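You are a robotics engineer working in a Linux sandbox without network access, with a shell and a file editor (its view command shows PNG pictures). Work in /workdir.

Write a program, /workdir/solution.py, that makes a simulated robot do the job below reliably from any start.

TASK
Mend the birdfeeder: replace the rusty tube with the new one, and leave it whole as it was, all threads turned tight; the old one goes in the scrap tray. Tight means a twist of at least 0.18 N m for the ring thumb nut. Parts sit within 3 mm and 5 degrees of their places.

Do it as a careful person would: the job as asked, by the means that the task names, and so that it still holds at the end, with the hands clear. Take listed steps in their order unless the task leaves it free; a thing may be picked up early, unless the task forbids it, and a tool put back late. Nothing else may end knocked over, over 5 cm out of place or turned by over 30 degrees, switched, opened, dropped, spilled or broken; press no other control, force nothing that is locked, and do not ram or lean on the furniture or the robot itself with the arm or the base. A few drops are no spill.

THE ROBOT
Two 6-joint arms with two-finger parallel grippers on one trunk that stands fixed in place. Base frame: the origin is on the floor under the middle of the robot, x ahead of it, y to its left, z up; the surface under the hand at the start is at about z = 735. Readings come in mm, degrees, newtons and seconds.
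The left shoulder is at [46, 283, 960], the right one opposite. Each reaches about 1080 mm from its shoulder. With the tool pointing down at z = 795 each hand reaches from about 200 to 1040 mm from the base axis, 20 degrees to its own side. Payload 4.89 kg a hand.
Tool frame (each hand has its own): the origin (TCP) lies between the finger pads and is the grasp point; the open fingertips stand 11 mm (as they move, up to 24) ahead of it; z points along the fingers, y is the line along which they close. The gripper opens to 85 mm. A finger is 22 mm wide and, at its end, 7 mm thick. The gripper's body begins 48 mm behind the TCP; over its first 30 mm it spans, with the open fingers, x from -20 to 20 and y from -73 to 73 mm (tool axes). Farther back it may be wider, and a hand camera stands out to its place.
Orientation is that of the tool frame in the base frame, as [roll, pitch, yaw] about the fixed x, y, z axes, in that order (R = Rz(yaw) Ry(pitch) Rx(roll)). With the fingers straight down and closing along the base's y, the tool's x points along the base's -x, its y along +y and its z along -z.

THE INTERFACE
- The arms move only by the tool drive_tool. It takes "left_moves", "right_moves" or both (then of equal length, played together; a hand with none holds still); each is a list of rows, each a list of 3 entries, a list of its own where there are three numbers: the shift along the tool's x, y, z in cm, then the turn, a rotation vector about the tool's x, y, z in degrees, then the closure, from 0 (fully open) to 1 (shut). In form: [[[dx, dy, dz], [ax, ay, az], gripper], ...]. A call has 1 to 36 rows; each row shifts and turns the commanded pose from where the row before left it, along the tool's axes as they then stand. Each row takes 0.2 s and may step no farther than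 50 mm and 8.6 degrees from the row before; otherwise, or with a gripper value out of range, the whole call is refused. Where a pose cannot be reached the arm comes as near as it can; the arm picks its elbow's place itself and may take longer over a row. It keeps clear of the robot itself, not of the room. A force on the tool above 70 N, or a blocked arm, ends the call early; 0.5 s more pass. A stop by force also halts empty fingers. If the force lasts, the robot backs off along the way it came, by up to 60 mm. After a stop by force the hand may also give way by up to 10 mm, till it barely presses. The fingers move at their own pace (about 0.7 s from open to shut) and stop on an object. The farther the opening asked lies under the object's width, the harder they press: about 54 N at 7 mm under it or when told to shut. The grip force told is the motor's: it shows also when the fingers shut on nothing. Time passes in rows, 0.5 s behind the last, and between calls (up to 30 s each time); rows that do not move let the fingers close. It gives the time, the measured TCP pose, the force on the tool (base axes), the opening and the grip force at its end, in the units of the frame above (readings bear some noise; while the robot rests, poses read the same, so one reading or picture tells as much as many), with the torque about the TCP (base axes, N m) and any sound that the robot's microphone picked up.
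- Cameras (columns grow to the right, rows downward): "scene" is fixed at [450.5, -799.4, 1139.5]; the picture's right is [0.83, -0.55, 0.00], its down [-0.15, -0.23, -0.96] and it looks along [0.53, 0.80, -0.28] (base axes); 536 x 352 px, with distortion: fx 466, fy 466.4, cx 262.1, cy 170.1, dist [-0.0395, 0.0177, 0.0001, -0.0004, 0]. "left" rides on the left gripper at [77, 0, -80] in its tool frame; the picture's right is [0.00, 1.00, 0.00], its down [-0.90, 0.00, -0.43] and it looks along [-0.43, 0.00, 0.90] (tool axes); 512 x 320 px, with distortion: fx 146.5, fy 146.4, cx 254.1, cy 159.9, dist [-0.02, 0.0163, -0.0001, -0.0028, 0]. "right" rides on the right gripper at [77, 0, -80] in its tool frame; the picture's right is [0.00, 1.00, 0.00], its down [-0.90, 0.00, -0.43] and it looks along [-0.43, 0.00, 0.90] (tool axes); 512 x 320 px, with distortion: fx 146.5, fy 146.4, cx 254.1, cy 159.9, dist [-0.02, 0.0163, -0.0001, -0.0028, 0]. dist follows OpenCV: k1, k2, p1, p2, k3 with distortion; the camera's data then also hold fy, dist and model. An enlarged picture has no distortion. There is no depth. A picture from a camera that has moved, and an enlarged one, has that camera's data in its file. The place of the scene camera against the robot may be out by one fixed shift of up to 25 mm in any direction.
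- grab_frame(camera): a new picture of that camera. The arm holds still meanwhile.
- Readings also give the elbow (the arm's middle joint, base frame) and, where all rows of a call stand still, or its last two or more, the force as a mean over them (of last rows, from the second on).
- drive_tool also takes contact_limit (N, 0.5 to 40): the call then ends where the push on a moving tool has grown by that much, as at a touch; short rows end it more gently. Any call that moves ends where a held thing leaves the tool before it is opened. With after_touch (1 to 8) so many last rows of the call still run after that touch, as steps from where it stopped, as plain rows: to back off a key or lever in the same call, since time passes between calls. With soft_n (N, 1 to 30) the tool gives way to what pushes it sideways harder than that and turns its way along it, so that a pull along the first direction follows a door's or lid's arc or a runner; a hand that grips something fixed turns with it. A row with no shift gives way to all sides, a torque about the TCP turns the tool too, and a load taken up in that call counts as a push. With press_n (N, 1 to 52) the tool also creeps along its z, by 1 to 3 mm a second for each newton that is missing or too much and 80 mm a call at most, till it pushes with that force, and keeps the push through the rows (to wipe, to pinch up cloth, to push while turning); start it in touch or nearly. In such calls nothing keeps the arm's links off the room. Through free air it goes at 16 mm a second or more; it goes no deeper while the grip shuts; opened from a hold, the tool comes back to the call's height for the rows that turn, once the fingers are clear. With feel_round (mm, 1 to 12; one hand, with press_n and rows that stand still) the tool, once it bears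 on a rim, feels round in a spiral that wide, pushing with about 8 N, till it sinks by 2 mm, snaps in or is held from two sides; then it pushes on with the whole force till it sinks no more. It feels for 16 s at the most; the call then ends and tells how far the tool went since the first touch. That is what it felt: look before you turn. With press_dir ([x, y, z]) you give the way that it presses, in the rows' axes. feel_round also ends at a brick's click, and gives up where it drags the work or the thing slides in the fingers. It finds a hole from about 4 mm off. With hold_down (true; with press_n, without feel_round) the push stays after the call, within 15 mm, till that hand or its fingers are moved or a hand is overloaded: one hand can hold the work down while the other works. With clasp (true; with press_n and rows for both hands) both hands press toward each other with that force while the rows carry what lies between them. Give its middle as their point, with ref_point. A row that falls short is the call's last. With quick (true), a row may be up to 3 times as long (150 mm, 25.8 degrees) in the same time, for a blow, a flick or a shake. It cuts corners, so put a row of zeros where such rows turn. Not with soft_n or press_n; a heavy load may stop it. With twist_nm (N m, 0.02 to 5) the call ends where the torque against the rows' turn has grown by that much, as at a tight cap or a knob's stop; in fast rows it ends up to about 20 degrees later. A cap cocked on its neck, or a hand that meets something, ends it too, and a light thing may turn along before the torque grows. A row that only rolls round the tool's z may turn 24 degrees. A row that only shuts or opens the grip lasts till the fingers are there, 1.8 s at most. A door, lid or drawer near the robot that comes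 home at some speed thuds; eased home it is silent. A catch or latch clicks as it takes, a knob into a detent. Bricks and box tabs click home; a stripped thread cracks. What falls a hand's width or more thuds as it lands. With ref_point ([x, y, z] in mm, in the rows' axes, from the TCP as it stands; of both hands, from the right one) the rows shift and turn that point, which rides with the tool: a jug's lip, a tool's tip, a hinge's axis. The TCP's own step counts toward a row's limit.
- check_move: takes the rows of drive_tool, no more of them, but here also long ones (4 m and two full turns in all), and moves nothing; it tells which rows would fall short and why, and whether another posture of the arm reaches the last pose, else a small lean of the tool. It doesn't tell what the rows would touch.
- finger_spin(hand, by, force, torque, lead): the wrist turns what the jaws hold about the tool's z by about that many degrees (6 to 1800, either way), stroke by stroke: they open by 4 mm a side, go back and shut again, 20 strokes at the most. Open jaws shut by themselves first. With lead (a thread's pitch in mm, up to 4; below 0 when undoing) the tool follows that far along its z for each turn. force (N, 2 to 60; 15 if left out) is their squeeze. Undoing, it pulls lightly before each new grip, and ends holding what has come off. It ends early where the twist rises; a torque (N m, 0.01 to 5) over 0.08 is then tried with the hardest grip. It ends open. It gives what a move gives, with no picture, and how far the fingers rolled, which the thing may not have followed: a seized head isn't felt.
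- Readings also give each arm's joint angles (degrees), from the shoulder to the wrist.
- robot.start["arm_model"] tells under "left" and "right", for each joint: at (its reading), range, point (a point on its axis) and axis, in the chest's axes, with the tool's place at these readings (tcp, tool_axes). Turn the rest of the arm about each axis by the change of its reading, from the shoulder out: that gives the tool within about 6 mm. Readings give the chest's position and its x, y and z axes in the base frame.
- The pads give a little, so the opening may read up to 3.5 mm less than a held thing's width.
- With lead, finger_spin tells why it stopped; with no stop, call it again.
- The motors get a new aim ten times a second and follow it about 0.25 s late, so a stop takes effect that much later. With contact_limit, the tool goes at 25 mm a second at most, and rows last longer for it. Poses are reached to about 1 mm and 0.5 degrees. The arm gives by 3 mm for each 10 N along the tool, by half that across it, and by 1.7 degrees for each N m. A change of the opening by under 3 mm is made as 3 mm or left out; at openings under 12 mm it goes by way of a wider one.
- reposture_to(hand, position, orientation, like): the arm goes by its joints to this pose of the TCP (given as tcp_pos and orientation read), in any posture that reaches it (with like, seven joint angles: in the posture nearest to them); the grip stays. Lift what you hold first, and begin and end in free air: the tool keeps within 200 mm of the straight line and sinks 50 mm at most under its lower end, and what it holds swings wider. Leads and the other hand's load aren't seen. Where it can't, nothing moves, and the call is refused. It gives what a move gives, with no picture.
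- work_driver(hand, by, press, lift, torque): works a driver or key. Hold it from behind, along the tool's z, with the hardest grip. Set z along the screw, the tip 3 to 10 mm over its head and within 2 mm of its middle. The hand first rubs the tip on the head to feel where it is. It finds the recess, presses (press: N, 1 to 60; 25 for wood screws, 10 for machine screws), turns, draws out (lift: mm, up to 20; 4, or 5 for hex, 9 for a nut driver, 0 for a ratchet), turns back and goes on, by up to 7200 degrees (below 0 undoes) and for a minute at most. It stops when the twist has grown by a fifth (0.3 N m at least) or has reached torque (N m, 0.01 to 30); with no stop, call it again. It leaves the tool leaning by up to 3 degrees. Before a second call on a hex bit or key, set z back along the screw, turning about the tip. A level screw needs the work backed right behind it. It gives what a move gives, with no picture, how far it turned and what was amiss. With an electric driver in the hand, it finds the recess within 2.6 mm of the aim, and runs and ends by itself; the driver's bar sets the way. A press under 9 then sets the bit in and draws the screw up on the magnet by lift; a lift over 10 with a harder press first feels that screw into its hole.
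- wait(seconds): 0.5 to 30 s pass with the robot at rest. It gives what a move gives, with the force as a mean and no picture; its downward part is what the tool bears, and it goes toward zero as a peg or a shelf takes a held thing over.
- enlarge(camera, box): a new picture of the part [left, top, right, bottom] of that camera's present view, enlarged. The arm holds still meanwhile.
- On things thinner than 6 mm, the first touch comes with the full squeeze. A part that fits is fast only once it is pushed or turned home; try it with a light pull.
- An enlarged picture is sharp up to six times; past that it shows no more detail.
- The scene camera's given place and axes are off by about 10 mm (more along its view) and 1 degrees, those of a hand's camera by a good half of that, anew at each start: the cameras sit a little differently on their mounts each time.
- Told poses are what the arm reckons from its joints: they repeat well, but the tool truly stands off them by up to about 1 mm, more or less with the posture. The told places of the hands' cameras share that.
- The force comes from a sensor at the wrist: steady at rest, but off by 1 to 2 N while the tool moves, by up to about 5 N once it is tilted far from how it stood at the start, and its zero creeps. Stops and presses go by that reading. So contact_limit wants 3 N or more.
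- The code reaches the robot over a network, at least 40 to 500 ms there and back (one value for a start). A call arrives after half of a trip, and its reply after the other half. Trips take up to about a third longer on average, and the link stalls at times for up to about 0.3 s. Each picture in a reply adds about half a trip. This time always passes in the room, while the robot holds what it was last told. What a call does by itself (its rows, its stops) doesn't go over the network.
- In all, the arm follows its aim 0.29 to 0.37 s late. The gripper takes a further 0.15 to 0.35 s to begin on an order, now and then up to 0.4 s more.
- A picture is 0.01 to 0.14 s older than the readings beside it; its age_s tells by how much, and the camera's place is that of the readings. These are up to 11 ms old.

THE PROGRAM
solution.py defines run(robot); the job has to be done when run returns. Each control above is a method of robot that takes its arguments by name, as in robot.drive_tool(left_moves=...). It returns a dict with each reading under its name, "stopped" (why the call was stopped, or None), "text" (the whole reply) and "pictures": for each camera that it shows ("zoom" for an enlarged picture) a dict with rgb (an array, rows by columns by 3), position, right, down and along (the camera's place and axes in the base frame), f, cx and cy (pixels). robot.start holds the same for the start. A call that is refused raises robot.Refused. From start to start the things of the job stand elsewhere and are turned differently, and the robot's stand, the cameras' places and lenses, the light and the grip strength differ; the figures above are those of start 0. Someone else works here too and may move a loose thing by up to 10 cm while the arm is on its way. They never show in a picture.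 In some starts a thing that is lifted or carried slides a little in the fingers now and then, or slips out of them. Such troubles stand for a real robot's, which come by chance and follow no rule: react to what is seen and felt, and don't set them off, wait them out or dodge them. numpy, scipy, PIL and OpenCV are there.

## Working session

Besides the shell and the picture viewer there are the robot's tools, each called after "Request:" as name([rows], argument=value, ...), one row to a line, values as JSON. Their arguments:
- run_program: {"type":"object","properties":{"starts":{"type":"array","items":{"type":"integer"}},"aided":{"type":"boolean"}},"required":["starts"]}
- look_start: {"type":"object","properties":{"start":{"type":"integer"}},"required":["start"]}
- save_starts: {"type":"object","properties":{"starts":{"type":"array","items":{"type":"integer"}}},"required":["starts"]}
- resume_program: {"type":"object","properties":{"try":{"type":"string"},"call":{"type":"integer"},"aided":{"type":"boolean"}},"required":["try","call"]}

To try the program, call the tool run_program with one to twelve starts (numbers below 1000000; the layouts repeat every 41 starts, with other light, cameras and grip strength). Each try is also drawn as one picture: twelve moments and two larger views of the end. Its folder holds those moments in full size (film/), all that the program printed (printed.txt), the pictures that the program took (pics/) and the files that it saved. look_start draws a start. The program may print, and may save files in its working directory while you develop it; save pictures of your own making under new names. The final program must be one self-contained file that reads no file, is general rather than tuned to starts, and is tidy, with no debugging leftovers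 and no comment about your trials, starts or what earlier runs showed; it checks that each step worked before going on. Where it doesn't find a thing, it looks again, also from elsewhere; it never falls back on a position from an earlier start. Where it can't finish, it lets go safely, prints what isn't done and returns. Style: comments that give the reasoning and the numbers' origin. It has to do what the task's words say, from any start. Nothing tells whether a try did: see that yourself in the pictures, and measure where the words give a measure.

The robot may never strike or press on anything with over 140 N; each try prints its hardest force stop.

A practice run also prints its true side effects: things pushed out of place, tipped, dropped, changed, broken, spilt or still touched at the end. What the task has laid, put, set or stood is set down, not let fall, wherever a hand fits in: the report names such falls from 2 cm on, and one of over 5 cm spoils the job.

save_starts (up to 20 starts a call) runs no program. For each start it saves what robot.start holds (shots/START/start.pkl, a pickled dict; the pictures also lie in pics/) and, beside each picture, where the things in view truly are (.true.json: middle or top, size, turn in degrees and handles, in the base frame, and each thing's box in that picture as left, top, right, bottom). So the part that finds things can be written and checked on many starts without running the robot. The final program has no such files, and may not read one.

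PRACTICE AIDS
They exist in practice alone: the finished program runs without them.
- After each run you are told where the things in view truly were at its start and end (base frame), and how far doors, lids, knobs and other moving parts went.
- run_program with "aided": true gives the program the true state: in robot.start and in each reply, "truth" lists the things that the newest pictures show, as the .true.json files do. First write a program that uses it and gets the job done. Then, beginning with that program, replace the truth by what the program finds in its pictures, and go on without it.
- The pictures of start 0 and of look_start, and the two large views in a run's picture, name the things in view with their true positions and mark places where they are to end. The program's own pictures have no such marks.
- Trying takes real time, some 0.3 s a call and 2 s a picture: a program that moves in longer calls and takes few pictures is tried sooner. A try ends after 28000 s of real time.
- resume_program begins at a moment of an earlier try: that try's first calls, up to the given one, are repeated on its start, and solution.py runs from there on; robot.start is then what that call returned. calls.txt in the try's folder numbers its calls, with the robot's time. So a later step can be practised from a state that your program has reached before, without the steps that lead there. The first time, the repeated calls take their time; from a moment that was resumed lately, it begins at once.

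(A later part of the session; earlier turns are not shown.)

```bash
cd /workdir && cat src/c_arm.py
```

```text
# --------------------------------------------------------------------------- the arms

OPEN = 85.0
WRIST_LIMIT = 160.0     # the last joint ends at 175 degrees
STEEPEST = 57.0         # leaning more, the hand's body would meet the table


def roomy(width):
    """An opening that leaves 11 mm on each side of a part, and the nut's ring room to turn."""
    return min(OPEN, max(width + 22, 40))


@dataclass
class Load:
    thing: Thing
    pose: Pose      # in tool axes
    width: float


class Arm:
    """One arm with its hand and camera. drive_tool moves relative to the commanded pose, which
    it does not tell, so the arm keeps its own account of it (aim)."""

    def __init__(self, robot, side):
        self.robot, self.side, self.reply = robot, side, robot.start
        self.outer = 1 if side == "left" else -1
        self.base = np.array([60, 420 * self.outer, 960.0])  # where joints 1 and 2 meet
        self.home = self.facing(np.array([420, 300 * self.outer, 1120.0]), -Z)
        self.room = 490.0   # how far out the arm may swing: for now, as far as at home
        self.aim, self.opening, self.load = self.pose, OPEN, None
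        self.lens = robot.start["pictures"][side]
        self.camera = self.pose.inverse() @ camera_pose(self.lens)
        self.mount, self.tint = np.zeros(6), None

    def reading(self, name):
        return self.reply[f"{self.side}_{name}"]

    @property
    def pose(self):
        axes = Rotation.from_euler("xyz", self.reading("orientation"), degrees=True)
        return Pose(self.reading("tcp_pos"), axes.as_matrix())

    @property
    def carried(self):
        return self.pose @ self.load.pose

    # Link sizes are those of the arm model: upper arm and forearm 817 together, then links of
    # 133.5 (sideways) and 100 to the wrist, which lies 242 behind the TCP.

    def plane(self, point, z):
        """Outward and sideways direction of the arm's plane for a TCP and tool direction."""
        out = (point - 242 * z - self.base)[:2]
        heading = math.atan2(out[1], out[0]) + self.outer * math.asin(min(1, 133.5 / norm(out)))
        outward = np.array([math.cos(heading), math.sin(heading), 0])
        return outward, np.cross(Z, outward)

    def facing(self, point, z, roll=0.0):
        """The tool pose along z with the last joint turned by roll, clockwise, from its middle."""
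        x = unit(np.cross(self.plane(point, z)[1], z))
        return Pose(point, np.column_stack([x, np.cross(z, x), z]) @ turn(roll * Z))

    def roll_of(self, tool):
        x = self.facing(tool.p, tool.z).R.T @ tool.R[:, 0]
        return math.degrees(math.atan2(x[1], x[0]))

    def forearm_end(self, tool):
        return tool.p - 242 * tool.z + 100 * self.facing(tool.p, tool.z).R[:, 0]

    def reach(self, tool):
        """How much farther the arm could stretch at this pose."""
        end = self.forearm_end(tool) - self.base
        return 817 - math.hypot(end @ self.plane(tool.p, tool.z)[0], end[2])

    def from_other(self, point):
        """Level distance of a point from where the other hand waits."""
        return norm((point - self.home.p * (1, -1, 1))[:2])

    def cramped(self, tool):
        """Whether hand or forearm (40 mm in radius) would be farther out than there is room, or
        so near the other hand that the robot would halt them. Each hand is up to 100 mm in radius,
        and this one may rise anywhere."""
        end = self.forearm_end(tool)
        forearm = end + 133.5 * self.outer * self.plane(tool.p, tool.z)[1]
        hand = tool(hand_corners(OPEN, OPEN))[..., 1] * self.outer
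        return (max(forearm[1] * self.outer + 40, hand.max()) > self.room
                or min(map(self.from_other, (tool.p, tool(-242 * Z), end))) < 190)

    def within_reach(self, tool):
        """The pose, leant outward about the fingertips if the arm is too short for it."""
        for _ in range(40):
            if self.reach(tool) >= 2:
                return tool
            tool = tool.turned(turn(-self.plane(tool.p, tool.z)[1]), tool(24 * Z))
        raise Setback("a place is out of reach")

    def lowest(self, tool):
        """Height of the lowest point of hand and load, with room to let go of it."""
        span = (self.load.width, roomy(self.load.width)) if self.load else (self.opening,) * 2
        points = hand_corners(*span).reshape(-1, 3)
        if self.load:
            points = np.concatenate([points, self.load.pose(self.load.thing.points)])
        return tool(points)[:, 2].min()

    def path(self, target, step=35.0):
        """Poses on a straight line, turning so that the last joint never meets its end."""
        start = self.aim
        swing = turn_of(aligning(start.z, target.z))
        first, last = self.roll_of(start), self.roll_of(target)
        count = math.ceil(max(norm(target.p - start.p) / step,
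                              math.hypot(norm(swing), last - first) / 7, 1))
        return [self.facing(start.p + share * (target.p - start.p), turn(share * swing) @ start.z,
                            first + share * (last - first))
                for share in np.arange(1, count + 1) / count]

    def follow(self, poses, **options):
        """Drive through the poses. Returns why the move was stopped, if it was."""
        rows, last = [], self.aim
        for pose in poses:
            step = last.inverse() @ pose
            spin = turn_of(step.R)
            only_rolls = norm(step.p[:2]) + norm(spin[:2]) < 1e-6
            # A row may hold 50 mm and 8.6 degrees, or 24 degrees of pure roll.
            count = math.ceil(max(norm(step.p) / 48, norm(spin) / (23.9 if only_rolls else 8.5), 1))
            rows += [(turn(-spin * i / count) @ step.p / count, spin / count) for i in range(count)]
            last = pose
        closure = 1.0 if self.load else float(1 - self.opening / OPEN)
        rows = [[np.round(shift / 10, 5).tolist(), np.round(spin, 4).tolist(), closure]
                for shift, spin in rows]
        for i in range(0, len(rows), 36):
            self.reply = self.robot.drive_tool(**{f"{self.side}_moves": rows[i:i + 36]}, **options)
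            if self.reply["stopped"]:
                break
        stopped = self.reply["stopped"]
        self.aim = self.pose if stopped or "press_n" in options else last
        if self.load and (self.reading("gripper_force") < 8
                          or abs(self.reading("width") - self.load.width) > 3.5):
            name = self.load.thing.name
            self.release()
            raise Setback(f"the {name} slipped from the fingers")
        return stopped

    def glide(self, poses):
        """Follow poses through free air, and correct the account of the aim by where the tool
        comes to rest: poses are reached to 1 mm and 0.5 degrees, more is the account's error."""
        if self.follow([self.within_reach(pose) for pose in poses]):
            raise Setback(f"the {self.side} arm was stopped: {self.reply['stopped']}")
        shift, spin = self.pose.p - self.aim.p, turn_of(self.pose.R @ self.aim.R.T)
        gain = 1.0 if norm(shift) > 1.6 or norm(spin) > 0.6 else 0.35
        self.aim = Pose(self.aim.p + gain * shift, turn(gain * spin) @ self.aim.R)
        if norm(shift) > 30:  # the robot tells of no stop when it keeps clear of itself
            raise Setback(f"the {self.side} arm fell short of its aim")

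    def move(self, target, step=35.0):
        self.glide(self.path(target, step))

    def settle(self, target):
        """Move, and once or twice again if the tool stands off by more than it need."""
        target = self.within_reach(target)
        for _ in range(3):
            self.move(target, 15)
            if norm(self.pose.p - target.p) < 0.9 and angle(self.pose.z, target.z) < 0.4:
                break

    def probe(self, poses, limit=4.0):
        """Follow poses till a touch; the force reading is good to 2 N in motion."""
        return self.follow([self.within_reach(pose) for pose in poses], contact_limit=limit)

    def open(self, opening):
        self.load, self.opening = None, opening
        self.follow([self.aim])

    def release(self):
        self.open(roomy(self.load.width))

    def close(self, width):
        """Shut the fingers. Returns whether they stopped on something of about that width."""
        self.opening = 0.0
        self.follow([self.aim])
        self.opening = self.reading("width")
        return abs(self.opening - width) < 3.5 and self.reading("gripper_force") > 15

    def look(self, point, radius):
        """An enlarged picture of what lies within a radius of a point."""
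        eye = self.pose @ self.camera @ Pose(self.mount[:3], turn(self.mount[3:]))
        x, y, depth = eye.inverse()(point)
        scale = self.lens["f"] / max(depth, 30)
        size = np.array(self.lens["rgb"].shape[1::-1])
        half = size / 2 * np.clip(2 * radius * scale / size[1], 1 / 6, 1)  # sharp up to 6 times
        middle = np.clip((self.lens["cx"] + x * scale, self.lens["cy"] + y * scale),
                         half, size - half)
        box = [int(edge) for edge in np.rint([*(middle - half), *(middle + half)])]
        picture = self.robot.enlarge(camera=self.side, box=box)["pictures"]["zoom"]
        self.tint = self.tint or table_tint(picture["rgb"])
        return View(picture, self.tint, self.mount, self.pose, self.reading("width"))

    def awkwardness(self, tool, shut, opening, obstacles, roll=0.0):
        """How poor a pose is to work in (0 is ideal); infinite if it is out of reach or the hand
        would touch the table or one of the obstacle points."""
        if angle(tool.z, -Z) > STEEPEST or self.cramped(tool):
            return math.inf
        spare, wrist = self.reach(tool), self.roll_of(tool)
        body = tool(hand_corners(shut, opening)[[3, 4, 5, 9, 10, 11]])[..., 2].min()
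        forearm = self.forearm_end(tool)[2] - 70  # a joint's housing, with some air
        if spare < 3 or abs(wrist) > WRIST_LIMIT or min(body - 8, forearm - 15) < TABLE:
            return math.inf
        gap = clearance(tool, shut, opening, obstacles)
        joints = np.array([tool(-242 * Z), self.forearm_end(tool)])
        if gap < 1 or np.linalg.norm(obstacles[:, None] - joints, axis=-1).min() < 80:
            return math.inf
        outward, sideways = self.plane(tool.p, tool.z)
        return (abs(wrist - roll) / 100 + max(0, 1 - spare / 25) + max(0, 12 - gap) / 6
                + abs(tool.z @ sideways) + 3 * max(0, -tool.z @ outward))
```

```bash
cd /workdir && cat src/b_vision.py; cat dev.py
```

```text
# --------------------------------------------------------------------------- pictures

def chroma(rgb):
    """Log ratios red/green and blue/green, which shade leaves alone, and brightness."""
    rgb = rgb.astype(np.float32) + 4  # the offset calms the grain in dark places
    return np.log(rgb[..., 0] / rgb[..., 1]), np.log(rgb[..., 2] / rgb[..., 1]), rgb.mean(-1)


def table_tint(rgb):
    """The mauve table as one camera sees it; all colours are judged against it."""
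    red, blue, light = chroma(rgb)
    mauve = (red > 0.1) & (red < 0.45) & (blue > -0.1) & (blue < 0.25) & (light > 50)
    if mauve.mean() < 0.05:
        raise Trouble("the table is not in view")
    return [float(np.median(channel[mauve])) for channel in (red, blue, light)]


def camera_pose(picture):
    return Pose(picture["position"], np.stack([picture[k] for k in ("right", "down", "along")], 1))


class View:
    """One enlarged (so undistorted) hand-camera picture, sorted into colours."""

    def __init__(self, picture, tint, mount, tool, opening):
        self.rgb = picture["rgb"].astype(np.float32)
        self.told = camera_pose(picture)
        self.f, self.centre = picture["f"], np.array([picture["cx"], picture["cy"]])
        self.remount(mount)
        red, blue, light = chroma(cv2.GaussianBlur(self.rgb, (0, 0), 0.8))
        red, blue, light = red - tint[0], blue - tint[1], light / tint[2]
        self.red, self.light = red, light
        # Typical (red, blue) against the table: green paint (-0.55, -0.3), brass (0.05, -1.1),
        # bead (-0.15, -0.25), rust and tray (0.5, -0.5), steel and fingers (-0.22, -0.05).
        # The limits lie between these; a glint on brass is paler but very bright.
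        reddish = (red > 0.15) & (blue < -0.08) & (blue > -0.4 - red)
        dull = (red + light / 4 < 0.6) | (light < 0.35)     # the tray is redder or brighter
        grey = (red < -0.09) & (red > -0.36) & (blue > -0.16)
        self.masks = {
            "table": (abs(red) < 0.08) & (abs(blue) < 0.1),
            "green": (red < -0.33) & (blue > -0.55),
            "gold": (red > -0.4) & (red < 0.5) & ((blue < -0.55) | (blue < -0.3) & (light > 1.6)),
            "cream": (abs(red + 0.13) < 0.17) & (abs(blue + 0.35) < 0.2) & (light > 0.7),
            "rust": reddish & dull,
            "orange": reddish & ~dull,
            "silver": grey & (light > 0.75),
        }
        # The pads take on the colour of what is near them, so the fingers are cut out.
        corners = hand_corners(opening, opening)
        self.clear = self.cover([tool(box) for box in corners[[0, 1, 2, 3, 6, 7, 8, 9]]]) == 0
        for mask in self.masks.values():
            mask &= self.clear

    def remount(self, mount):
        """Correct the told camera pose by a shift and a turn in the camera's own axes."""
        self.eye = self.told @ Pose(mount[:3], turn(mount[3:]))

    def project(self, points):
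        q = (points - self.eye.p) @ self.eye.R
        return q[..., :2] / np.maximum(q[..., 2:], 1.0) * self.f + self.centre

    def ray(self, pixel):
        return unit(self.eye.R @ np.append((pixel - self.centre) / self.f, 1))

    def scale(self, point):
        """Pixels per mm at a point."""
        return self.f / max((point - self.eye.p) @ self.eye.z, 1.0)

    def cover(self, pieces, shrink=1):
        """Mask of the pixels that the pieces' hulls cover."""
        mask = np.zeros((self.rgb.shape[0] // shrink, self.rgb.shape[1] // shrink), np.uint8)
        for piece in pieces:
            pixels = np.clip((self.project(piece) + 0.5) / shrink - 0.5, -2000, 2000)
            cv2.fillConvexPoly(mask, cv2.convexHull((pixels * 16).astype(np.int32)), 1, shift=4)
        return mask

    def evidence(self, thing, point):
        """Masks of the thing's colour and of sure background. Grey is neither: it may be a
        finger in front. Gaps in a mesh, between spokes or in the ring count as the thing."""
        own, scale = self.masks[thing.colour], self.scale(point)
        near = grown(own, 8 * scale)
        for colour in thing.sheen:
            own = own | self.masks[colour] & near
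        gap = 9 * scale if thing.mesh else 3
        own = ~grown(~grown(own, gap), gap)
        holes, _ = label(binary_fill_holes(own) & ~own)
        small = np.bincount(holes.ravel()) < (2 * thing.radius * scale) ** 2
        own = (own | (holes > 0) & small[holes]) & self.clear
        back = np.any([mask for colour, mask in self.masks.items() if colour != "silver"], 0)
        return own, back & ~own


def grown(mask, size):
    size = int(size) | 1
    return cv2.dilate(mask.astype(np.uint8),
                      cv2.getStructuringElement(cv2.MORPH_ELLIPSE, (size, size))) > 0


def sample(image, pixels, outside=0):
    pixels = pixels.astype(np.float32)
    return cv2.remap(image.astype(np.float32), pixels[..., 0], pixels[..., 1], cv2.INTER_LINEAR,
                     borderMode=cv2.BORDER_CONSTANT, borderValue=outside)


class Outline:
    """Points on the outline of posed pieces, each paired with the picture's edge near it."""

    def __init__(self, view, pieces, own, back, span, by_shade=False):
        self.view, self.by_shade = view, by_shade
        points = np.concatenate(pieces)
        pixels = view.project(points)
        rows, start = [], 0
        for i, piece in enumerate(pieces):
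            first, second, share, normal = self.spread(pixels[start:start + len(piece)])
            first, second, start = first + start, second + start, start + len(piece)
            at = pixels[first] * (1 - share) + pixels[second] * share
            bare = sample(view.cover(pieces[:i] + pieces[i + 1:]), (at + normal)[None])[0] < 0.5
            rows.append([column[bare] for column in (first, second, share, normal, at)])
        first, second, share, normal, at = (np.concatenate(column) for column in zip(*rows))
        offset, found, visible = self.edges(at, normal, own, back, span)
        self.samples, self.visible = len(at), int(visible.sum())
        self.first, self.second, self.share = first[found], second[found], share[found]
        self.normal, self.edge = normal[found], (at + offset[:, None] * normal)[found]

    @staticmethod
    def spread(pixels, count=90):
        """Evenly spaced places on the hull, each between two points, and outward normals."""
        first = cv2.convexHull(pixels.astype(np.float32), returnPoints=False)[:, 0]
        second = np.roll(first, -1)
        side = pixels[second] - pixels[first]
        length = np.linalg.norm(side, axis=1) + 1e-9
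        end = np.cumsum(length)
        way = (np.arange(count) + 0.5) * end[-1] / count
        i = np.searchsorted(end, way)
        normal = np.stack([side[i, 1], -side[i, 0]], 1) / length[i, None]
        normal *= np.sign(((pixels[first[i]] - pixels.mean(0)) * normal).sum())
        return first[i], second[i], (1 - (end[i] - way) / length[i])[:, None], normal

    def edges(self, at, normal, own, back, span):
        """Along each normal find where the thing's colour gives way to background, then the
        steepest change of colour close by, to a fraction of a pixel."""
        steps = np.arange(-span - 5, span + 5.01, 0.5)
        line = at[:, None] + steps[None, :, None] * normal[:, None]
        own, back, rgb = sample(own, line), sample(back, line), sample(self.view.rgb, line)
        each, inner = np.arange(len(at)), steps[10:-10]

        def mean(values, low, high):
            return np.mean([values[:, 10 + k:len(steps) - 10 + k]
                            for k in range(low, high + 1)], 0)

        beyond = mean(back, 3, 8)
        if self.by_shade:  # before its own colour, a change of light by 10 percent marks the edge
            light = np.log(rgb.mean(-1) + 4)
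            change = np.tanh(abs(mean(light, -4, -1) - mean(light, 1, 4)) / 0.1)
            beyond = np.maximum(beyond, mean(own, 3, 8) * change * 0.95)
        step = np.minimum(mean(own, -8, -3), beyond)
        best = np.argmax(step - 0.1 * abs(inner) / span
                         + 0.3 * (mean(own, -4, 0) - mean(own, 0, 4)), 1)
        found = step[each, best] > 0.7
        # A square root evens out bright and shaded faces, so a highlight does not pull.
        near = np.sqrt(rgb[each[:, None], best[:, None] + 10 + np.arange(-6, 7)])
        slope = np.linalg.norm(near[:, 2:] - near[:, :-2], axis=-1)
        peak = np.argmax(slope[:, 1:-1] * np.exp(-(np.arange(-4, 5) / 5) ** 2), 1) + 1
        before, top, after = (slope[each, peak + k] for k in (-1, 0, 1))
        fine = np.clip((before - after) / np.minimum(2 * (before - 2 * top + after), -1e-6), -1, 1)
        known = own + back
        middle = len(inner) // 2
        visible = (mean(known, -8, -3)[:, middle] > 0.7) & (mean(known, 3, 8)[:, middle] > 0.7)
        return inner[best] + 0.5 * (peak - 5 + fine), found, visible | found

    def misfit(self, pieces):
        """Distance in pixels of each paired point from its edge."""
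        points = np.concatenate(pieces)
        points = points[self.first] * (1 - self.share) + points[self.second] * self.share
        return ((self.view.project(points) - self.edge) * self.normal).sum(1)


# --------------------------------------------------------------------------- fitting poses

class Guess:
    """A rough pose and how far it may be out: three shifts and three turns (about the thing's
    middle) along the given axes. A spread of 0 holds that freedom fixed."""

    def __init__(self, thing, pose, spread, axes=np.eye(3)):
        self.thing, self.pose, self.axes = thing, pose, axes
        self.spread = np.diag(np.array(spread, float))[np.nonzero(spread)]
        self.count = len(self.spread)

    def __call__(self, x):
        move = x @ self.spread
        pose = self.pose.turned(turn(self.axes @ move[3:]), self.pose(self.thing.middle))
        return pose.shifted(self.axes @ move[:3])


def descend(cost, start, size):
    simplex = np.vstack([start, start + size * np.eye(len(start))])
    return minimize(cost, start, method="Nelder-Mead", options=dict(
        initial_simplex=simplex, xatol=0.02, fatol=np.inf, maxfev=50 * len(start)))


def fit_area(views, guesses, alike):
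    """Of the guesses, the one (and its setting) whose shape best covers the thing's colour.
    Pixels that known pieces of a like colour account for are worth next to nothing."""
    thing = guesses[0].thing
    worth = []
    for view in views:
        own, back = view.evidence(thing, guesses[0].pose.p)
        gain = own * (1 - 0.97 * grown(view.cover(alike), 7)) - back
        worth.append(cv2.resize(gain, (own.shape[1] // 2, own.shape[0] // 2),
                                interpolation=cv2.INTER_AREA))
    sparse = [piece[::3] for piece in thing.pieces]

    def cost_of(guess):
        def cost(x):
            pose = guess(x)
            pieces = [pose(piece) for piece in sparse]
            gains = [cv2.sumElems(w * view.cover(pieces, 2))[0] for view, w in zip(views, worth)]
            # A picture that speaks against the pose counts less: the thing may be hidden in it.
            return x @ x - sum(max(gain, gain / 5) for gain in gains)
        return cost

    guesses = sorted(guesses, key=lambda guess: cost_of(guess)(np.zeros(guess.count)))[:8]
    tries = [(descend(cost_of(guess), np.zeros(guess.count), 1), guess) for guess in guesses]
    tries.sort(key=lambda entry: entry[0].fun)
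    tries = [(descend(cost_of(guess), found.x, 0.3), guess) for found, guess in tries[:3]]
    found, guess = min(tries, key=lambda entry: entry[0].fun)
    return guess, found.x


def fit_edges(views, guess, x):
    """Refine a setting on the picture's edges. Returns the pose and the share of the visible
    outline that lies on an edge."""
    thing = guess.thing
    masks = [view.evidence(thing, guess.pose.p) for view in views]
    for span in (10, 5, 3):
        outlines = [Outline(view, thing.at(guess(x)), *mask, span, by_shade=thing is ROOF)
                    for view, mask in zip(views, masks)]

        def misfit(x):
            pieces = thing.at(guess(x))
            return np.concatenate([outline.misfit(pieces) for outline in outlines])

        x = least_squares(lambda x: np.append(misfit(x), x), x, loss="soft_l1", f_scale=0.7).x
    # 1.5 px is the blur of a picture; close up, chamfers and glare shift an edge by 0.75 mm.
    close = max(1.5, 0.75 * views[0].scale(guess(x).p))
    visible = max(sum(outline.visible for outline in outlines),
                  0.3 * sum(outline.samples for outline in outlines))
    return guess(x), (abs(misfit(x)) < close).sum() / visible


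def mesh_score(view, pose):
    """A function that tells how well poses near a given one explain the new tube in a view.
    The tube mirrors its surroundings, so its outline is unsure. But its hoops and rim shine
    against the places half a mesh over and under them, and its bands are smooth between
    sharp borders."""
    eye = pose.inverse()(view.eye.p)
    # What shines is the side of a wire toward the camera, 0.6 mm off its middle.
    hoops = lathe(*[(26.5, h) for h in (*HOOPS, 72, 72)])[::3] + 0.6 * unit(eye * (1, 1, 0))
    borders = lathe(*[(27, h) for h in (9, 11, 61, 63, 72, 72)])[::3]
    bands = lathe(*[(27, h) for h in (2, 4.5, 7, 65, 67.5, 70)])[::3]
    points = np.concatenate([hoops, hoops + 3 * Z, hoops - 3 * Z])
    scale = view.scale(pose.p)
    light = cv2.GaussianBlur(np.log(view.light), (0, 0), 0.4 * scale)
    # Grain changes the light by a few percent a mm, a wire by far more than 15.
    rough = np.tanh(np.hypot(*np.gradient(light)) * scale / 0.15)
    light, rough = (np.where(view.clear, image, np.nan) for image in (light, rough))
    # Hoops on the far side are half hidden; on the near side they only shine when seen from
    # 17 degrees or more above. The bands count as far as they face the camera.
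    steep = np.clip((unit(view.eye.p - pose(hoops))[:, 2] - 0.3) / 0.05, -1, 1)
    shine = 1 + (hoops[:, :2] @ eye[:2] > 0) * steep
    front = np.clip((unit(bands * (1, 1, 0)) * unit(eye - bands)).sum(1) - 0.3, 0, 1)

    def score(poses):
        def values(image, points):
            return sample(image, view.project(np.array([pose(points) for pose in poses])), np.nan)

        on, over, under = np.split(values(light, points), 3, 1)
        lines = np.nan_to_num(np.tanh((on - (over + under) / 2) / 0.2)) @ shine / shine.sum()
        ends = np.nan_to_num(values(rough, borders) - values(rough, bands)) @ front
        return 1.3 * lines + ends / (front.sum() + 10)  # each gives about half of a full match

    return score


def fit_mesh(views, guess, x, scatter):
    """Refine a setting of the new tube. Returns the pose and the match, as fit_edges does."""
    scores = [mesh_score(view, guess(x)) for view in views]

    def match(settings):
        poses = [guess(setting) for setting in settings]
        return np.mean([score(poses) for score in scores], 0)

    # The hoops repeat, so there are many near misses: scatter first, then climb from the best.
    starts = x + np.random.default_rng(0).normal(0, scatter, (400 * guess.count, guess.count))
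    matches = np.concatenate([match(batch) for batch in np.split(starts, guess.count)])
    found = min((descend(lambda s: 0.003 * s @ s - match([s])[0], starts[i], 0.1)
                 for i in np.argsort(-matches)[:6]), key=lambda result: result.fun)
    return guess(found.x), match([found.x])[0]


def fit(views, guesses, alike):
    """The best pose near any of the guesses, and how well it matches. The area finds a thing
    from farther off; straight from the first guess, neighbours do not mislead."""
    guess, x = fit_area(views, guesses, alike)
    first, start = guesses[0], np.zeros(guesses[0].count)
    if guess.thing is NEW_TUBE:
        fits = fit_mesh(views, guess, x, 0.3), fit_mesh(views, first, start, 0.8)
    else:
        fits = fit_edges(views, guess, x), fit_edges(views, first, start)
    return max(fits, key=lambda found: found[1])


def better(simple, other):
    """Of two fits, the simple one unless the other matches clearly better."""
    return other if other[1] > simple[1] + 0.05 else simple


# The table as a grid of 4 mm cells, wider than either arm can reach.
CELL = 4.0
GRID = np.stack(np.meshgrid(np.arange(250, 1200, CELL), np.arange(-750, 800, CELL), [TABLE],
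                            indexing="ij"), -1)[:, :, 0]


def sightings(view, thing, alike, ground):
    """Places where the thing may be, best first: a patch of its colour with ground (table, or
    the given mask) on two opposite sides. That rules out the pictures on the leaflet."""
    pixels = view.project(GRID + thing.middle)
    own = sample(view.masks[thing.colour] & ~grown(view.cover(alike), 5), pixels)
    patch = int(1.4 * thing.radius / CELL) | 1
    own = cv2.blur(own, (patch, patch))
    floor = cv2.blur(sample(view.masks["table"] | ground, pixels), (3, 3))
    flanked = 0
    for direction in CIRCLE[:48:6]:
        shift = np.rint((thing.size + 10) / CELL * np.array([math.cos(direction),
                                                             math.sin(direction)])).astype(int)
        flanked = np.maximum(flanked, np.minimum(np.roll(floor, shift, (0, 1)),
                                                 np.roll(floor, -shift, (0, 1))))
    score, places = own * flanked, []
    while score.max() > 0.2 and len(places) < 3:
        places.append(GRID[np.unravel_index(score.argmax(), score.shape)])
        score[np.linalg.norm(GRID - places[-1], axis=-1) < 2 * thing.size + 10] = 0
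    return places


def shifted_guesses(thing, pose, spread):
    """The thing as it stood or lay, but shifted on its floor and perhaps turned on it."""
    has_heading = thing in (NUT, TRAY) or 20 < pose.tilt < 160
    headings = (0, 60, 120) if thing is NUT and spread > 8 else (0,)
    return [Guess(thing, pose.turned(turn(heading * Z), pose(thing.middle)),
                  (spread, spread, 0, 0, 0, 2 * spread * has_heading)) for heading in headings]


def loose_guess(thing, pose):
    """The thing near a pose, free in every way that shows."""
    shift = thing.size / 6
    return Guess(thing, pose, (shift, shift, shift, 12, 12, 25 * (thing is NUT)), pose.R)


def hole_contrast(view, thing, pose):
    """How clearly (0 to 1) the rim of the hole shows at the end that faces the camera. A quarter
    of it may be hidden; a change of colour by 0.5 (in logs) is a fair edge."""
    radius, *ends = thing.bore
    end = ends[int(pose.inverse()(view.eye.p)[2] > thing.middle[2])]
    inside, outside = sample(np.log(view.rgb + 4), view.project(
        pose(lathe((radius - 1.5, end), (radius + 1.5, end))).reshape(2, -1, 3)))
    change = np.percentile(np.linalg.norm(outside - inside, axis=1), 25)
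    return change / (change + 0.5)


def fit_fallen(views, thing, floor, span, alike):
    """Fit a thing that may lie in any way, with its middle within a span (to the sides, and
    upward) of a point. Random poses find its area. From above, a flat part has the same outline
    either way up, and a bead in any way, so those are tried too, and the hole decides."""
    random, fits = np.random.default_rng(0), []
    for _ in range(5):
        middles = floor + span * random.uniform((-1, -1, 0), 1, (1500, 3))
        ways = Rotation.from_quat(random.normal(size=(1500, 4))).as_matrix()
        guess, x = fit_area(views, [loose_guess(thing, Pose(middle - way @ thing.middle, way))
                                    for middle, way in zip(middles, ways)], alike)
        fits += [fit(views, [loose_guess(thing, end)], alike)
                 for end in thing.ends(guess(x))[:1 if thing.reversible else 2]]
    if thing is BEAD:
        upright = Pose(max(fits, key=lambda found: found[1])[0](BEAD.middle) - BEAD.middle)
        fits.append(fit(views, [Guess(BEAD, upright, (2, 2, 2, 0, 0, 0))], alike))
    return max(fits, key=lambda found: found[1] + 0.5 * np.mean(
        [hole_contrast(view, thing, found[0]) if thing.bore else 0 for view in views]))


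def fit_propped(views, dish):
    """Fit a roof that has tipped off the rod and stands in the dish, against the collar. The
    dish's wall stops its edge 56 mm from the rod; the collar's top edge then sets its tilt."""
    tilt = math.degrees(math.atan2(ROOF.seat - DISH_FLOOR, 56 - COLLAR.radius))
    pose = Pose((56, 0, DISH_FLOOR), turn(tilt * Y)) @ Pose(-ROOF.radius * X)
    poses = [dish @ Pose(0 * Z, turn(heading * Z)) @ pose for heading in range(0, 360, 10)]
    return max((fit_edges(views, Guess(ROOF, pose, (2, 4, 2, 4, 2, 0), pose.R), np.zeros(5))
                for pose in poses), key=lambda found: found[1])


# ======================= DEV HOOKS (not in the final file)
import pickle as _pk, sys as _sys, traceback as _tb
_LOG=open('log.txt','w');_T={};_N=[0];_F=[0]
import time as _time
np.set_printoptions(precision=1,suppress=True,linewidth=200)
def _log(*a): print(*a,file=_LOG,flush=True)
_TN={COLLAR:'brass collar',ROOF:'feeder roof',BEAD:'spacer bead',NUT:'ring thumb nut',OLD_TUBE:'rusty tube',NEW_TUBE:'new tube',DISH:'birdfeeder dish',TRAY:'scrap tray',FEEDER:'birdfeeder dish'}
def _who():
    f=_sys._getframe(2);n=[]
    while f:
        k=f.f_code.co_name
        if k not in('follow','glide','run','_run','w','<module>','<lambda>','bring','_fit','_follow','_look','drive_tool','unmoved','<genexpr>','work') and f.f_globals is globals(): n.append(k)
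        f=f.f_back
    return '<'.join(n[:3])
class _Spy:
    def __init__(s,r): s.r=r;s.start=r.start;s.Refused=r.Refused
    def drive_tool(s,**k):
        rep=s.r.drive_tool(**k);h='left' if 'left_moves' in k else 'right';g=lambda n:rep[h+'_'+n]
        heard=[l for l in rep['text'].split('\n') if 'heard' in l or 'felt' in l or 'since' in l]
        _log(f"{rep['time_s']:6.1f} {h[0]} {_who():28s} n{len(k[h+'_moves'])}",np.array(g('tcp_pos')),np.array(g('orientation')),'F',np.array(g('wrist_force')),'Mz',g('moment')[2],'w',g('width'),g('gripper_force'),'j',g('joint angles')[6],(rep['stopped'] or '')[11:100],*heard)
        return rep
    def enlarge(s,**k):
        rep=s.r.enlarge(**k);s.pic=rep['pictures']['zoom']
        for t in rep.get('truth') or []: _T[t['name']]=t
        return rep
_look0=Arm.look
def _look(self,point,radius):
    v=_look0(self,point,radius);_N[0]+=1;v.n=_N[0]
    _pk.dump(dict(pic=self.robot.pic,tint=self.tint,mount=self.mount,p=self.pose.p,R=self.pose.R,w=self.reading('width'),truth=dict(_T),who=_who(),point=point),open(f'v{v.n:03d}.pkl','wb'))
    return v
Arm.look=_look
def _wrap(f):
    def _fit(views,guess,*a):
        _t0=_time.process_time();pose,m=f(views,guess,*a);_F[0]+=1
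        _pk.dump(dict(views=[v.n for v in views],thing=guess[0].thing.name,guesses=[(g.pose.p,g.pose.R,g.spread.sum(0),g.axes) for g in guess],alike=[np.float32(x) for x in a[0]],pose=(pose.p,pose.R),m=m,who=_who(),cpu=_time.process_time()-_t0),open(f'f{_F[0]:03d}.pkl','wb'))
        th=(guess[0] if isinstance(guess,list) else guess).thing;t=_T.get(_TN[th]);e=''
        if t:
            c=pose(th.middle)-t['centre']
            e=f"err {c[:2] if th in(DISH,FEEDER,TRAY) else c} true tilt {t['tilt']} yaw {t['yaw']}"
        _log(f"         FIT v{views[0].n}+{len(views)-1} {_who()} {th.name} {pose.p} tilt {pose.tilt:.1f} yaw {math.degrees(math.atan2(pose.R[1,0],pose.R[0,0])):.0f} match {m:.2f}",e,f"#{_F[0]}")
        return pose,m
    return _fit
fit=_wrap(fit)
_print=print
def print(*a,**k):
    if k: return _print(*a,**k)
    _log('PRINT',*a);_print(*a)
_run0=run
def run(robot):
    try: _run0(_Spy(robot))
    except Exception: _tb.print_exc(file=_LOG);_tb.print_exc(limit=-3)
```

```bash
cd /workdir && cat lg.sh; ls runs | tail -15; grep -n "PRINT" runs/020_start35/log.txt; grep -n "put_on\|screw_on\|threaded\|PRINT" runs/020_start35/log.txt | sed -n 1,200p | cut -c1-230 | tail -90
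```

```text
# usage: lg.sh run from to
awk -v a=$2 -v b=$3 '{ if ($1+0>0) t=$1+0; if (t>=a && t<=b) print }' runs/$1/log.txt | sed -E 's/ +/ /g; s/\(left hand\)|\(right hand\)//; s/the force on the tool changed.*/TOUCH/; s/true tilt/tt/; s/ring thumb nut/nut/; s/spacer bead/bead/; s/brass collar/collar/; s/\[ /[/g' | cut -c1-190
019_start19
019_start2
019_start20
020_start21
020_start23
020_start24
020_start26
020_start27
020_start28
020_start29
020_start30
020_start32
020_start33
020_start34
020_start35
199:PRINT Trying again: the rusty tube slipped from the fingers.
365:PRINT Trying again: the ring thumb nut does not go on the rod.
393:PRINT Trying again: the ring thumb nut slipped from the fingers.
438:PRINT Trying again: the ring thumb nut slipped from the fingers.
554:PRINT Done: the feeder is whole with its new tube, and the rusty one is in the tray.
343: 521.0 l twist<screw_on<put_on        n4 [749.3 149.8 925. ] [ 179.9   -0.1 -142.2] F [0.6 0.2 0.2] Mz 0.02 w 6.0 54.4 j 48.7 
344: 522.5 l twist<screw_on<put_on        n4 [749.3 149.8 924.9] [-180.    -0.2  165.6] F [0.  0.5 0.9] Mz 0.01 w 6.0 53.9 j -3.4 
345: 524.0 l twist<screw_on<put_on        n4 [749.3 149.8 924.9] [-180.    -0.2  113.7] F [0.2 0.5 1.3] Mz 0.02 w 6.0 54.1 j -55.3 
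346: 525.5 l twist<screw_on<put_on        n4 [749.3 150.1 924.9] [179.9   0.   61.3] F [0.2 0.3 3.6] Mz 0.02 w 6.0 53.6 j -107.8 
347: 527.0 l twist<screw_on<put_on        n4 [749.5 150.1 924.9] [179.8   0.1   9. ] F [0.4 0.3 4.3] Mz 0.02 w 6.0 53.9 j -160.2 
348: 528.7 l probe<threaded<screw_on      n5 [749.1 150.5 928.5] [179.9   0.1   9. ] F [ 0.7  0.4 -0.6] Mz 0.02 w 6.0 53.8 j -160.1 
350: 537.5 l travel<put_on<step           n36 [749.  149.8 939.1] [ 180.     0.  -103.6] F [ 0.4  0.3 -0.2] Mz 0.02 w 6.0 54.1 j 87.3 
351: 538.6 l travel<put_on<step           n2 [749.2 149.6 938.5] [-180.     0.   -90.2] F [ 0.1  0.2 -0.1] Mz 0.02 w 6.0 53.1 j 100.8 
352:         FIT v100+0 see_dish<centre<put_on dish [748.8 149.9 735. ] tilt 0.0 yaw 0 match 0.65 err [-1.2 -0.1] true tilt 0 yaw -90.0 #105
353:         FIT v101+0 see_load<centre<put_on ring thumb nut [749.2 152.1 890.3] tilt 0.2 yaw -90 match 0.88 err [162.2   2.  155.4] true tilt 0 yaw 170.0 #106
354:         FIT v101+0 see_load<centre<put_on ring thumb nut [749.1 150.4 894.9] tilt 5.3 yaw -90 match 0.93 err [162.1  -1.5 159.9] true tilt 0 yaw 170.0 #107
356: 542.6 l probe<lower<put_on           n10 [748.8 147.3 924.7] [179.7  -0.3 -89.8] F [0.8 0.4 3.2] Mz 0.02 w 6.0 53.9 j 101.2 
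358: 544.7 l travel<put_on<step           n1 [749.2 150.4 941.4] [179.7  -0.3 -89.8] F [1.1 0.7 0.1] Mz 0.0 w 6.0 54.4 j 101.0 
359:         FIT v102+0 see_dish<centre<put_on dish [748.9 149.8 735. ] tilt 0.0 yaw 0 match 0.68 err [-1.1 -0.2] true tilt 0 yaw -90.0 #108
360:         FIT v103+0 see_load<centre<put_on ring thumb nut [748.9 152.4 892.8] tilt 0.3 yaw -90 match 0.98 err [162.    2.4 157.9] true tilt 0 yaw 170.0 #109
361:         FIT v103+0 see_load<centre<put_on ring thumb nut [748.9 150.6 897.4] tilt 4.3 yaw -90 match 1.00 err [162.   -0.9 162.4] true tilt 0 yaw 170.0 #110
363: 548.6 l probe<lower<put_on           n10 [748.7 147.7 924.2] [-179.9    0.   -89.8] F [1.5 1.2 0.5] Mz 0.03 w 6.0 53.9 j 101.4 
364: 549.8 l move<rise<put_on             n2 [748.8 147.8 942.5] [-179.9    0.   -89.8] F [ 0.6  0.6 -0.6] Mz 0.01 w 6.0 53.8 j 101.4 
365:PRINT Trying again: the ring thumb nut does not go on the rod.
393:PRINT Trying again: the ring thumb nut slipped from the fingers.
438:PRINT Trying again: the ring thumb nut slipped from the fingers.
455: 707.2 l travel<put_on<step           n12 [748.7 149.3 936.7] [-179.9   -0.7  -90. ] F [ 0.5  0.4 -0.1] Mz 0.03 w 6.0 53.2 j 100.8 
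456:         FIT v133+0 see_dish<centre<put_on dish [748.8 149.9 735. ] tilt 0.0 yaw 0 match 0.68 err [-1.2 -0.1] true tilt 0 yaw -90.0 #140
457:         FIT v134+0 see_load<centre<put_on ring thumb nut [748.5 149.3 893.6] tilt 0.3 yaw 90 match 1.00 err [161.5  -0.6 158.7] true tilt 0 yaw 170.0 #141
458:         FIT v134+0 see_load<centre<put_on ring thumb nut [748.4 148.4 896.3] tilt 3.1 yaw 90 match 0.97 err [161.3  -2.7 161.3] true tilt 0 yaw 170.0 #142
460: 710.9 l probe<lower<put_on           n10 [749.1 149.9 923.4] [179.8  -0.3 -90.1] F [0.  0.9 0.8] Mz 0.02 w 6.0 53.8 j 100.8 row 8 (left hand): the force on the tool changed by as much as was asked; the commanded p
461: 712.4 l twist<screw_on<put_on        n4 [748.7 150.1 923.1] [-180.    -0.4 -142.5] F [-2.   2.8  1.4] Mz 0.05 w 6.0 53.6 j 48.4 
462: 713.9 l twist<screw_on<put_on        n4 [748.5 150.5 922.9] [-179.7   -0.3  165.9] F [1.3 0.2 0.5] Mz 0.06 w 6.0 54.6 j -3.3 
463: 715.4 l twist<screw_on<put_on        n4 [748.7 150.9 922.6] [-179.9    0.1  113.4] F [5.  1.3 0. ] Mz 0.07 w 6.0 53.8 j -55.7 
464: 717.0 l twist<screw_on<put_on        n4 [749.3 151.1 922.5] [-180.     0.2   61.2] F [-1.4  2.8  1.1] Mz 0.06 w 6.0 53.3 j -107.9 
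465: 718.5 l twist<screw_on<put_on        n4 [749.5 150.8 922.2] [179.4   0.1   9.2] F [ 3.8 -3.5  0.8] Mz 0.06 w 6.0 53.8 j -160.1 
466: 719.9 l probe<threaded<screw_on      n5 [749.5 150.8 922.2] [179.3   0.1   8.9] F [ 1.7 -1.1  1. ] Mz -0.01 w 6.0 53.7 j -160.4 row 4 (left hand): the force on the tool changed by as much as was asked; the commanded p
468: 723.7 l regrip<screw_on<put_on       n8 [749.3 151.9 922.2] [-179.7    0.  -170.7] F [0.5 0.6 0.4] Mz 0.03 w 40.0 0.2 j 20.1 
469:         FIT v135+0 see_dish<regrip<screw_on dish [748.7 149.9 735. ] tilt 0.0 yaw 0 match 0.67 err [-1.3 -0.1] true tilt 0 yaw -90.0 #143
470:         FIT v135+0 regrip<screw_on<put_on ring thumb nut [748.7 149.9 879.9] tilt 0.0 yaw -171 match 0.85 err [161.7  -0.1 145. ] true tilt 0 yaw 170.0 #144
474: 728.3 l close<regrip<screw_on        n1 [748.7 150.2 922.7] [-179.8   -0.1 -170.9] F [0.7 0.7 0.4] Mz 0.0 w 6.0 53.6 j 20.0 
475: 729.9 l twist<screw_on<put_on        n4 [748.8 150.3 922.4] [-179.8   -0.1  129.1] F [1.2 0.7 0.7] Mz 0.05 w 6.0 53.7 j -40.0 
476: 731.4 l twist<screw_on<put_on        n4 [749.  150.3 922.1] [-179.8   -0.1   69.4] F [1.  0.5 0.6] Mz 0.04 w 6.0 53.5 j -99.7 
477: 733.3 l twist<screw_on<put_on        n4 [749.1 150.5 921.8] [-179.8   -0.1    9.2] F [0.5 0.5 0.2] Mz 0.06 w 6.0 54.2 j -159.8 
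479: 737.1 l regrip<screw_on<put_on       n8 [749.1 150.5 921.8] [ 180.    -0.2 -170.6] F [0.4 0.5 0.8] Mz 0.02 w 40.0 0.1 j 20.4 
480:         FIT v136+0 see_dish<regrip<screw_on dish [748.7 150.1 735. ] tilt 0.0 yaw 0 match 0.67 err [-1.3  0.1] true tilt 0 yaw -90.0 #145
481:         FIT v136+0 regrip<screw_on<put_on ring thumb nut [748.7 150.1 878.9] tilt 0.0 yaw -171 match 0.91 err [161.7   0.1 144. ] true tilt 0 yaw 170.0 #146
483: 739.9 l close<regrip<screw_on        n1 [749.1 150.6 921.8] [-180.    -0.2 -170.8] F [0.3 1.  1. ] Mz 0.03 w 6.0 54.1 j 20.2 
484: 741.4 l twist<screw_on<put_on        n4 [749.  150.5 921.4] [180.   -0.1 129.2] F [0.4 0.9 0.8] Mz 0.04 w 6.0 53.8 j -39.8 
485: 742.9 l twist<screw_on<put_on        n4 [748.8 150.2 921.2] [180.   -0.1  69.3] F [0.1 0.9 0.2] Mz 0.05 w 6.0 54.1 j -99.8 
486: 744.4 l twist<screw_on<put_on        n4 [748.7 150.3 920.9] [-180.    -0.1    9.2] F [0.8 0.9 0.4] Mz 0.06 w 6.0 53.6 j -159.9 
488: 748.4 l regrip<screw_on<put_on       n8 [748.7 150.2 920.9] [ 179.8   -0.1 -170.8] F [1.  0.9 1.4] Mz 0.02 w 40.0 0.0 j 20.2 
489:         FIT v137+0 see_dish<regrip<screw_on dish [748.5 150.2 735. ] tilt 0.0 yaw 0 match 0.67 err [-1.5  0.2] true tilt 0 yaw -90.0 #147
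490:         FIT v137+0 regrip<screw_on<put_on ring thumb nut [748.5 150.2 877.9] tilt 0.0 yaw -171 match 0.91 err [161.5   0.2 143. ] true tilt 0 yaw 170.0 #148
492: 751.2 l close<regrip<screw_on        n1 [748.6 150.3 920.9] [ 179.8   -0.1 -170.8] F [0.7 0.9 1. ] Mz 0.03 w 6.0 54.1 j 20.2 
493: 752.8 l twist<screw_on<put_on        n4 [748.7 150.5 920.5] [179.8  -0.1 129.4] F [3.  1.7 0.5] Mz 0.07 w 6.0 53.3 j -39.6 
494: 754.3 l twist<screw_on<put_on        n4 [749.  150.5 920.2] [179.9  -0.1  69.2] F [0.8 0.8 1. ] Mz 0.06 w 6.0 53.9 j -99.9 
495: 755.8 l twist<screw_on<put_on        n4 [749.2 150.4 919.7] [179.9   0.    9.2] F [0.8 0.5 0.7] Mz 0.05 w 6.0 53.7 j -159.9 
497: 759.7 l regrip<screw_on<put_on       n8 [749.2 150.3 920.1] [ 179.7   -0.1 -170.6] F [1.1 0.5 0.8] Mz 0.02 w 40.0 0.0 j 20.4 
498:         FIT v138+0 see_dish<regrip<screw_on dish [748.8 150.  735. ] tilt 0.0 yaw 0 match 0.66 err [-1.2 -0. ] true tilt 0 yaw -90.0 #149
499:         FIT v138+0 regrip<screw_on<put_on ring thumb nut [748.8 150.  876.8] tilt 0.0 yaw -171 match 0.91 err [161.8  -0.  141.9] true tilt 0 yaw 170.0 #150
501: 762.3 l close<regrip<screw_on        n1 [748.2 150.2 920.4] [-179.9    0.2 -170.8] F [0.7 2.2 1. ] Mz 0.05 w 6.0 53.7 j 20.2 
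502: 763.8 l twist<screw_on<put_on        n4 [748.5 151.1 919.9] [-179.9    0.2  129.5] F [1.  0.6 0.4] Mz 0.07 w 6.0 53.6 j -39.6 
503: 765.3 l twist<screw_on<put_on        n4 [749.3 151.  919.7] [179.8   0.1  69.3] F [1.5 0.7 1.2] Mz 0.06 w 6.0 54.4 j -99.9 
504: 766.8 l twist<screw_on<put_on        n4 [749.7 150.5 919.3] [179.9   0.1   9.3] F [4.8 0.7 1.4] Mz 0.06 w 6.0 54.3 j -159.9 
506: 770.8 l regrip<screw_on<put_on       n8 [749.  150.7 918.8] [ 179.7    0.1 -170.6] F [0.9 0.9 0.8] Mz 0.02 w 40.0 0.1 j 20.5 
507:         FIT v139+0 see_dish<regrip<screw_on dish [748.8 150.  735. ] tilt 0.0 yaw 0 match 0.66 err [-1.2  0. ] true tilt 0 yaw -90.0 #151
508:         FIT v139+0 regrip<screw_on<put_on ring thumb nut [748.8 150.  876. ] tilt 0.0 yaw -171 match 0.92 err [161.8   0.  141.1] true tilt 0 yaw 170.0 #152
510: 773.6 l close<regrip<screw_on        n1 [748.1 150.3 919.2] [-179.9    0.4 -170.8] F [0.  2.3 0.8] Mz 0.03 w 6.0 53.6 j 20.2 
511: 775.1 l twist<screw_on<put_on        n4 [748.3 151.  919. ] [180.    0.4 129.3] F [1.2 1.6 0.6] Mz 0.06 w 6.0 53.8 j -39.8 
512: 776.6 l twist<screw_on<put_on        n4 [749.1 151.1 918.8] [179.8   0.3  69.2] F [4.4 2.2 0.9] Mz 0.05 w 6.0 53.5 j -100.0 
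513: 778.1 l twist<screw_on<put_on        n4 [749.7 150.5 918.4] [179.8   0.3   9.2] F [ 1.  -3.   0.9] Mz 0.05 w 6.0 53.7 j -160.0 
515: 782.0 l regrip<screw_on<put_on       n8 [749.8 150.8 918.4] [ 179.9    0.3 -170.7] F [0.5 0.3 0.6] Mz 0.02 w 40.0 0.1 j 20.2 
516:         FIT v140+0 see_dish<regrip<screw_on dish [748.8 149.9 735. ] tilt 0.0 yaw 0 match 0.67 err [-1.2 -0.1] true tilt 0 yaw -90.0 #153
517:         FIT v140+0 regrip<screw_on<put_on ring thumb nut [748.8 149.9 874.8] tilt 0.0 yaw -171 match 0.86 err [161.8  -0.1 139.9] true tilt 0 yaw 170.0 #154
519: 784.6 l close<regrip<screw_on        n1 [748.4 150.2 918. ] [-179.9   -0.2 -170.9] F [-0.1  2.6  1. ] Mz 0.02 w 6.0 54.0 j 20.0 
520: 788.5 l twist<screw_on<put_on        n12 [748.5 151.1 918. ] [-179.8   -0.1  129.1] F [1.3 0.  1.2] Mz 0.03 w 6.0 53.6 j -40.1 
521: 792.0 l twist<screw_on<put_on        n12 [749.2 150.9 917.4] [-180.     0.    68.9] F [4.  1.7 0.8] Mz 0.06 w 6.0 54.4 j -100.2 
522: 796.0 l twist<screw_on<put_on        n12 [749.7 150.4 917. ] [-180.     0.     9.1] F [-2.1 -1.3 -0.6] Mz 0.03 w 6.0 54.4 j -160.0 
524: 800.6 l regrip<screw_on<put_on       n8 [749.6 151.4 917.9] [-179.7    0.3 -170.8] F [0.5 0.7 0.4] Mz 0.02 w 40.0 0.0 j 20.0 
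525:         FIT v141+0 see_dish<regrip<screw_on dish [748.6 150.  735. ] tilt 0.0 yaw 0 match 0.67 err [-1.4 -0. ] true tilt 0 yaw -90.0 #155
526:         FIT v141+0 regrip<screw_on<put_on ring thumb nut [748.6 150.  873.9] tilt 0.0 yaw -171 match 0.87 err [161.6  -0.  139. ] true tilt 0 yaw 170.0 #156
530: 805.3 l close<regrip<screw_on        n1 [748.6 150.1 917. ] [ 179.8    0.1 -171. ] F [0.5 0.5 1. ] Mz 0.04 w 6.0 53.6 j 20.0 
531: 809.2 l twist<screw_on<put_on        n12 [748.7 150.5 916.6] [179.9   0.1 129. ] F [ 0.3  0.5 -1.6] Mz 0.02 w 6.0 53.8 j -40.1 
532: 813.0 l twist<screw_on<put_on        n12 [749.1 150.5 916.5] [179.9   0.1  69.5] F [0.3 0.8 0.9] Mz -0.09 w 6.0 54.4 j -99.7 row 12 (left hand): the torque grew by the amount asked; the commanded pose is now the me
534: 816.5 l regrip<tighten<screw_on      n2 [749.  150.6 915.5] [179.9   0.1  69.7] F [1.  0.3 1.1] Mz 0.03 w 40.0 0.1 j -99.4 
536:         FIT v142+0 regrip<tighten<screw_on ring thumb nut [748.7 150.2 873. ] tilt 0.0 yaw -110 match 0.95 err [161.7   0.2 138.1] true tilt 0 yaw 170.0 #158
539: 823.7 l twist<tighten<screw_on       n31 [748.6 149.8 915.4] [-179.9    0.2   62.3] F [0.3 0.5 0.8] Mz 0.03 w 6.0 54.0 j -106.7 row 10 (left hand): the torque grew by the amount asked; the commanded pose is now the me
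541: 826.3 l regrip<tighten<screw_on      n2 [748.6 149.8 915.4] [-179.9    0.2   62.3] F [0.  0.8 0.6] Mz 0.04 w 40.0 0.1 j -106.7 
543:         FIT v143+0 regrip<tighten<screw_on ring thumb nut [748.8 150.3 873.2] tilt 0.0 yaw -118 match 0.98 err [161.8   0.3 138.3] true tilt 0 yaw 170.0 #160
546: 830.6 l twist<tighten<screw_on       n6 [749.  150.6 916.4] [-179.9    0.2   60.9] F [0.1 0.8 1.1] Mz -0.03 w 6.0 53.7 j -108.2 row 4 (left hand): the torque grew by the amount asked; the commanded pose is now the mea
548: 833.4 l move<withdraw<put_on         n3 [749.2 150.6 961.1] [-179.9    0.2   60.9] F [1.2 0.5 0.2] Mz 0.04 w 40.0 0.1 j -108.2 
549:         FIT v144+0 see_dish<check_seat<put_on dish [748.6 150.  735. ] tilt 0.0 yaw 0 match 0.69 err [-1.4  0. ] true tilt 0 yaw -90.0 #161
550:         FIT v145+0 check_seat<put_on<step ring thumb nut [748.9 150.1 873.1] tilt 0.0 yaw -119 match 0.97 err [161.9   0.1 138.2] true tilt 0 yaw 170.0 #162
554:PRINT Done: the feeder is whole with its new tube, and the rusty one is in the tray.
```

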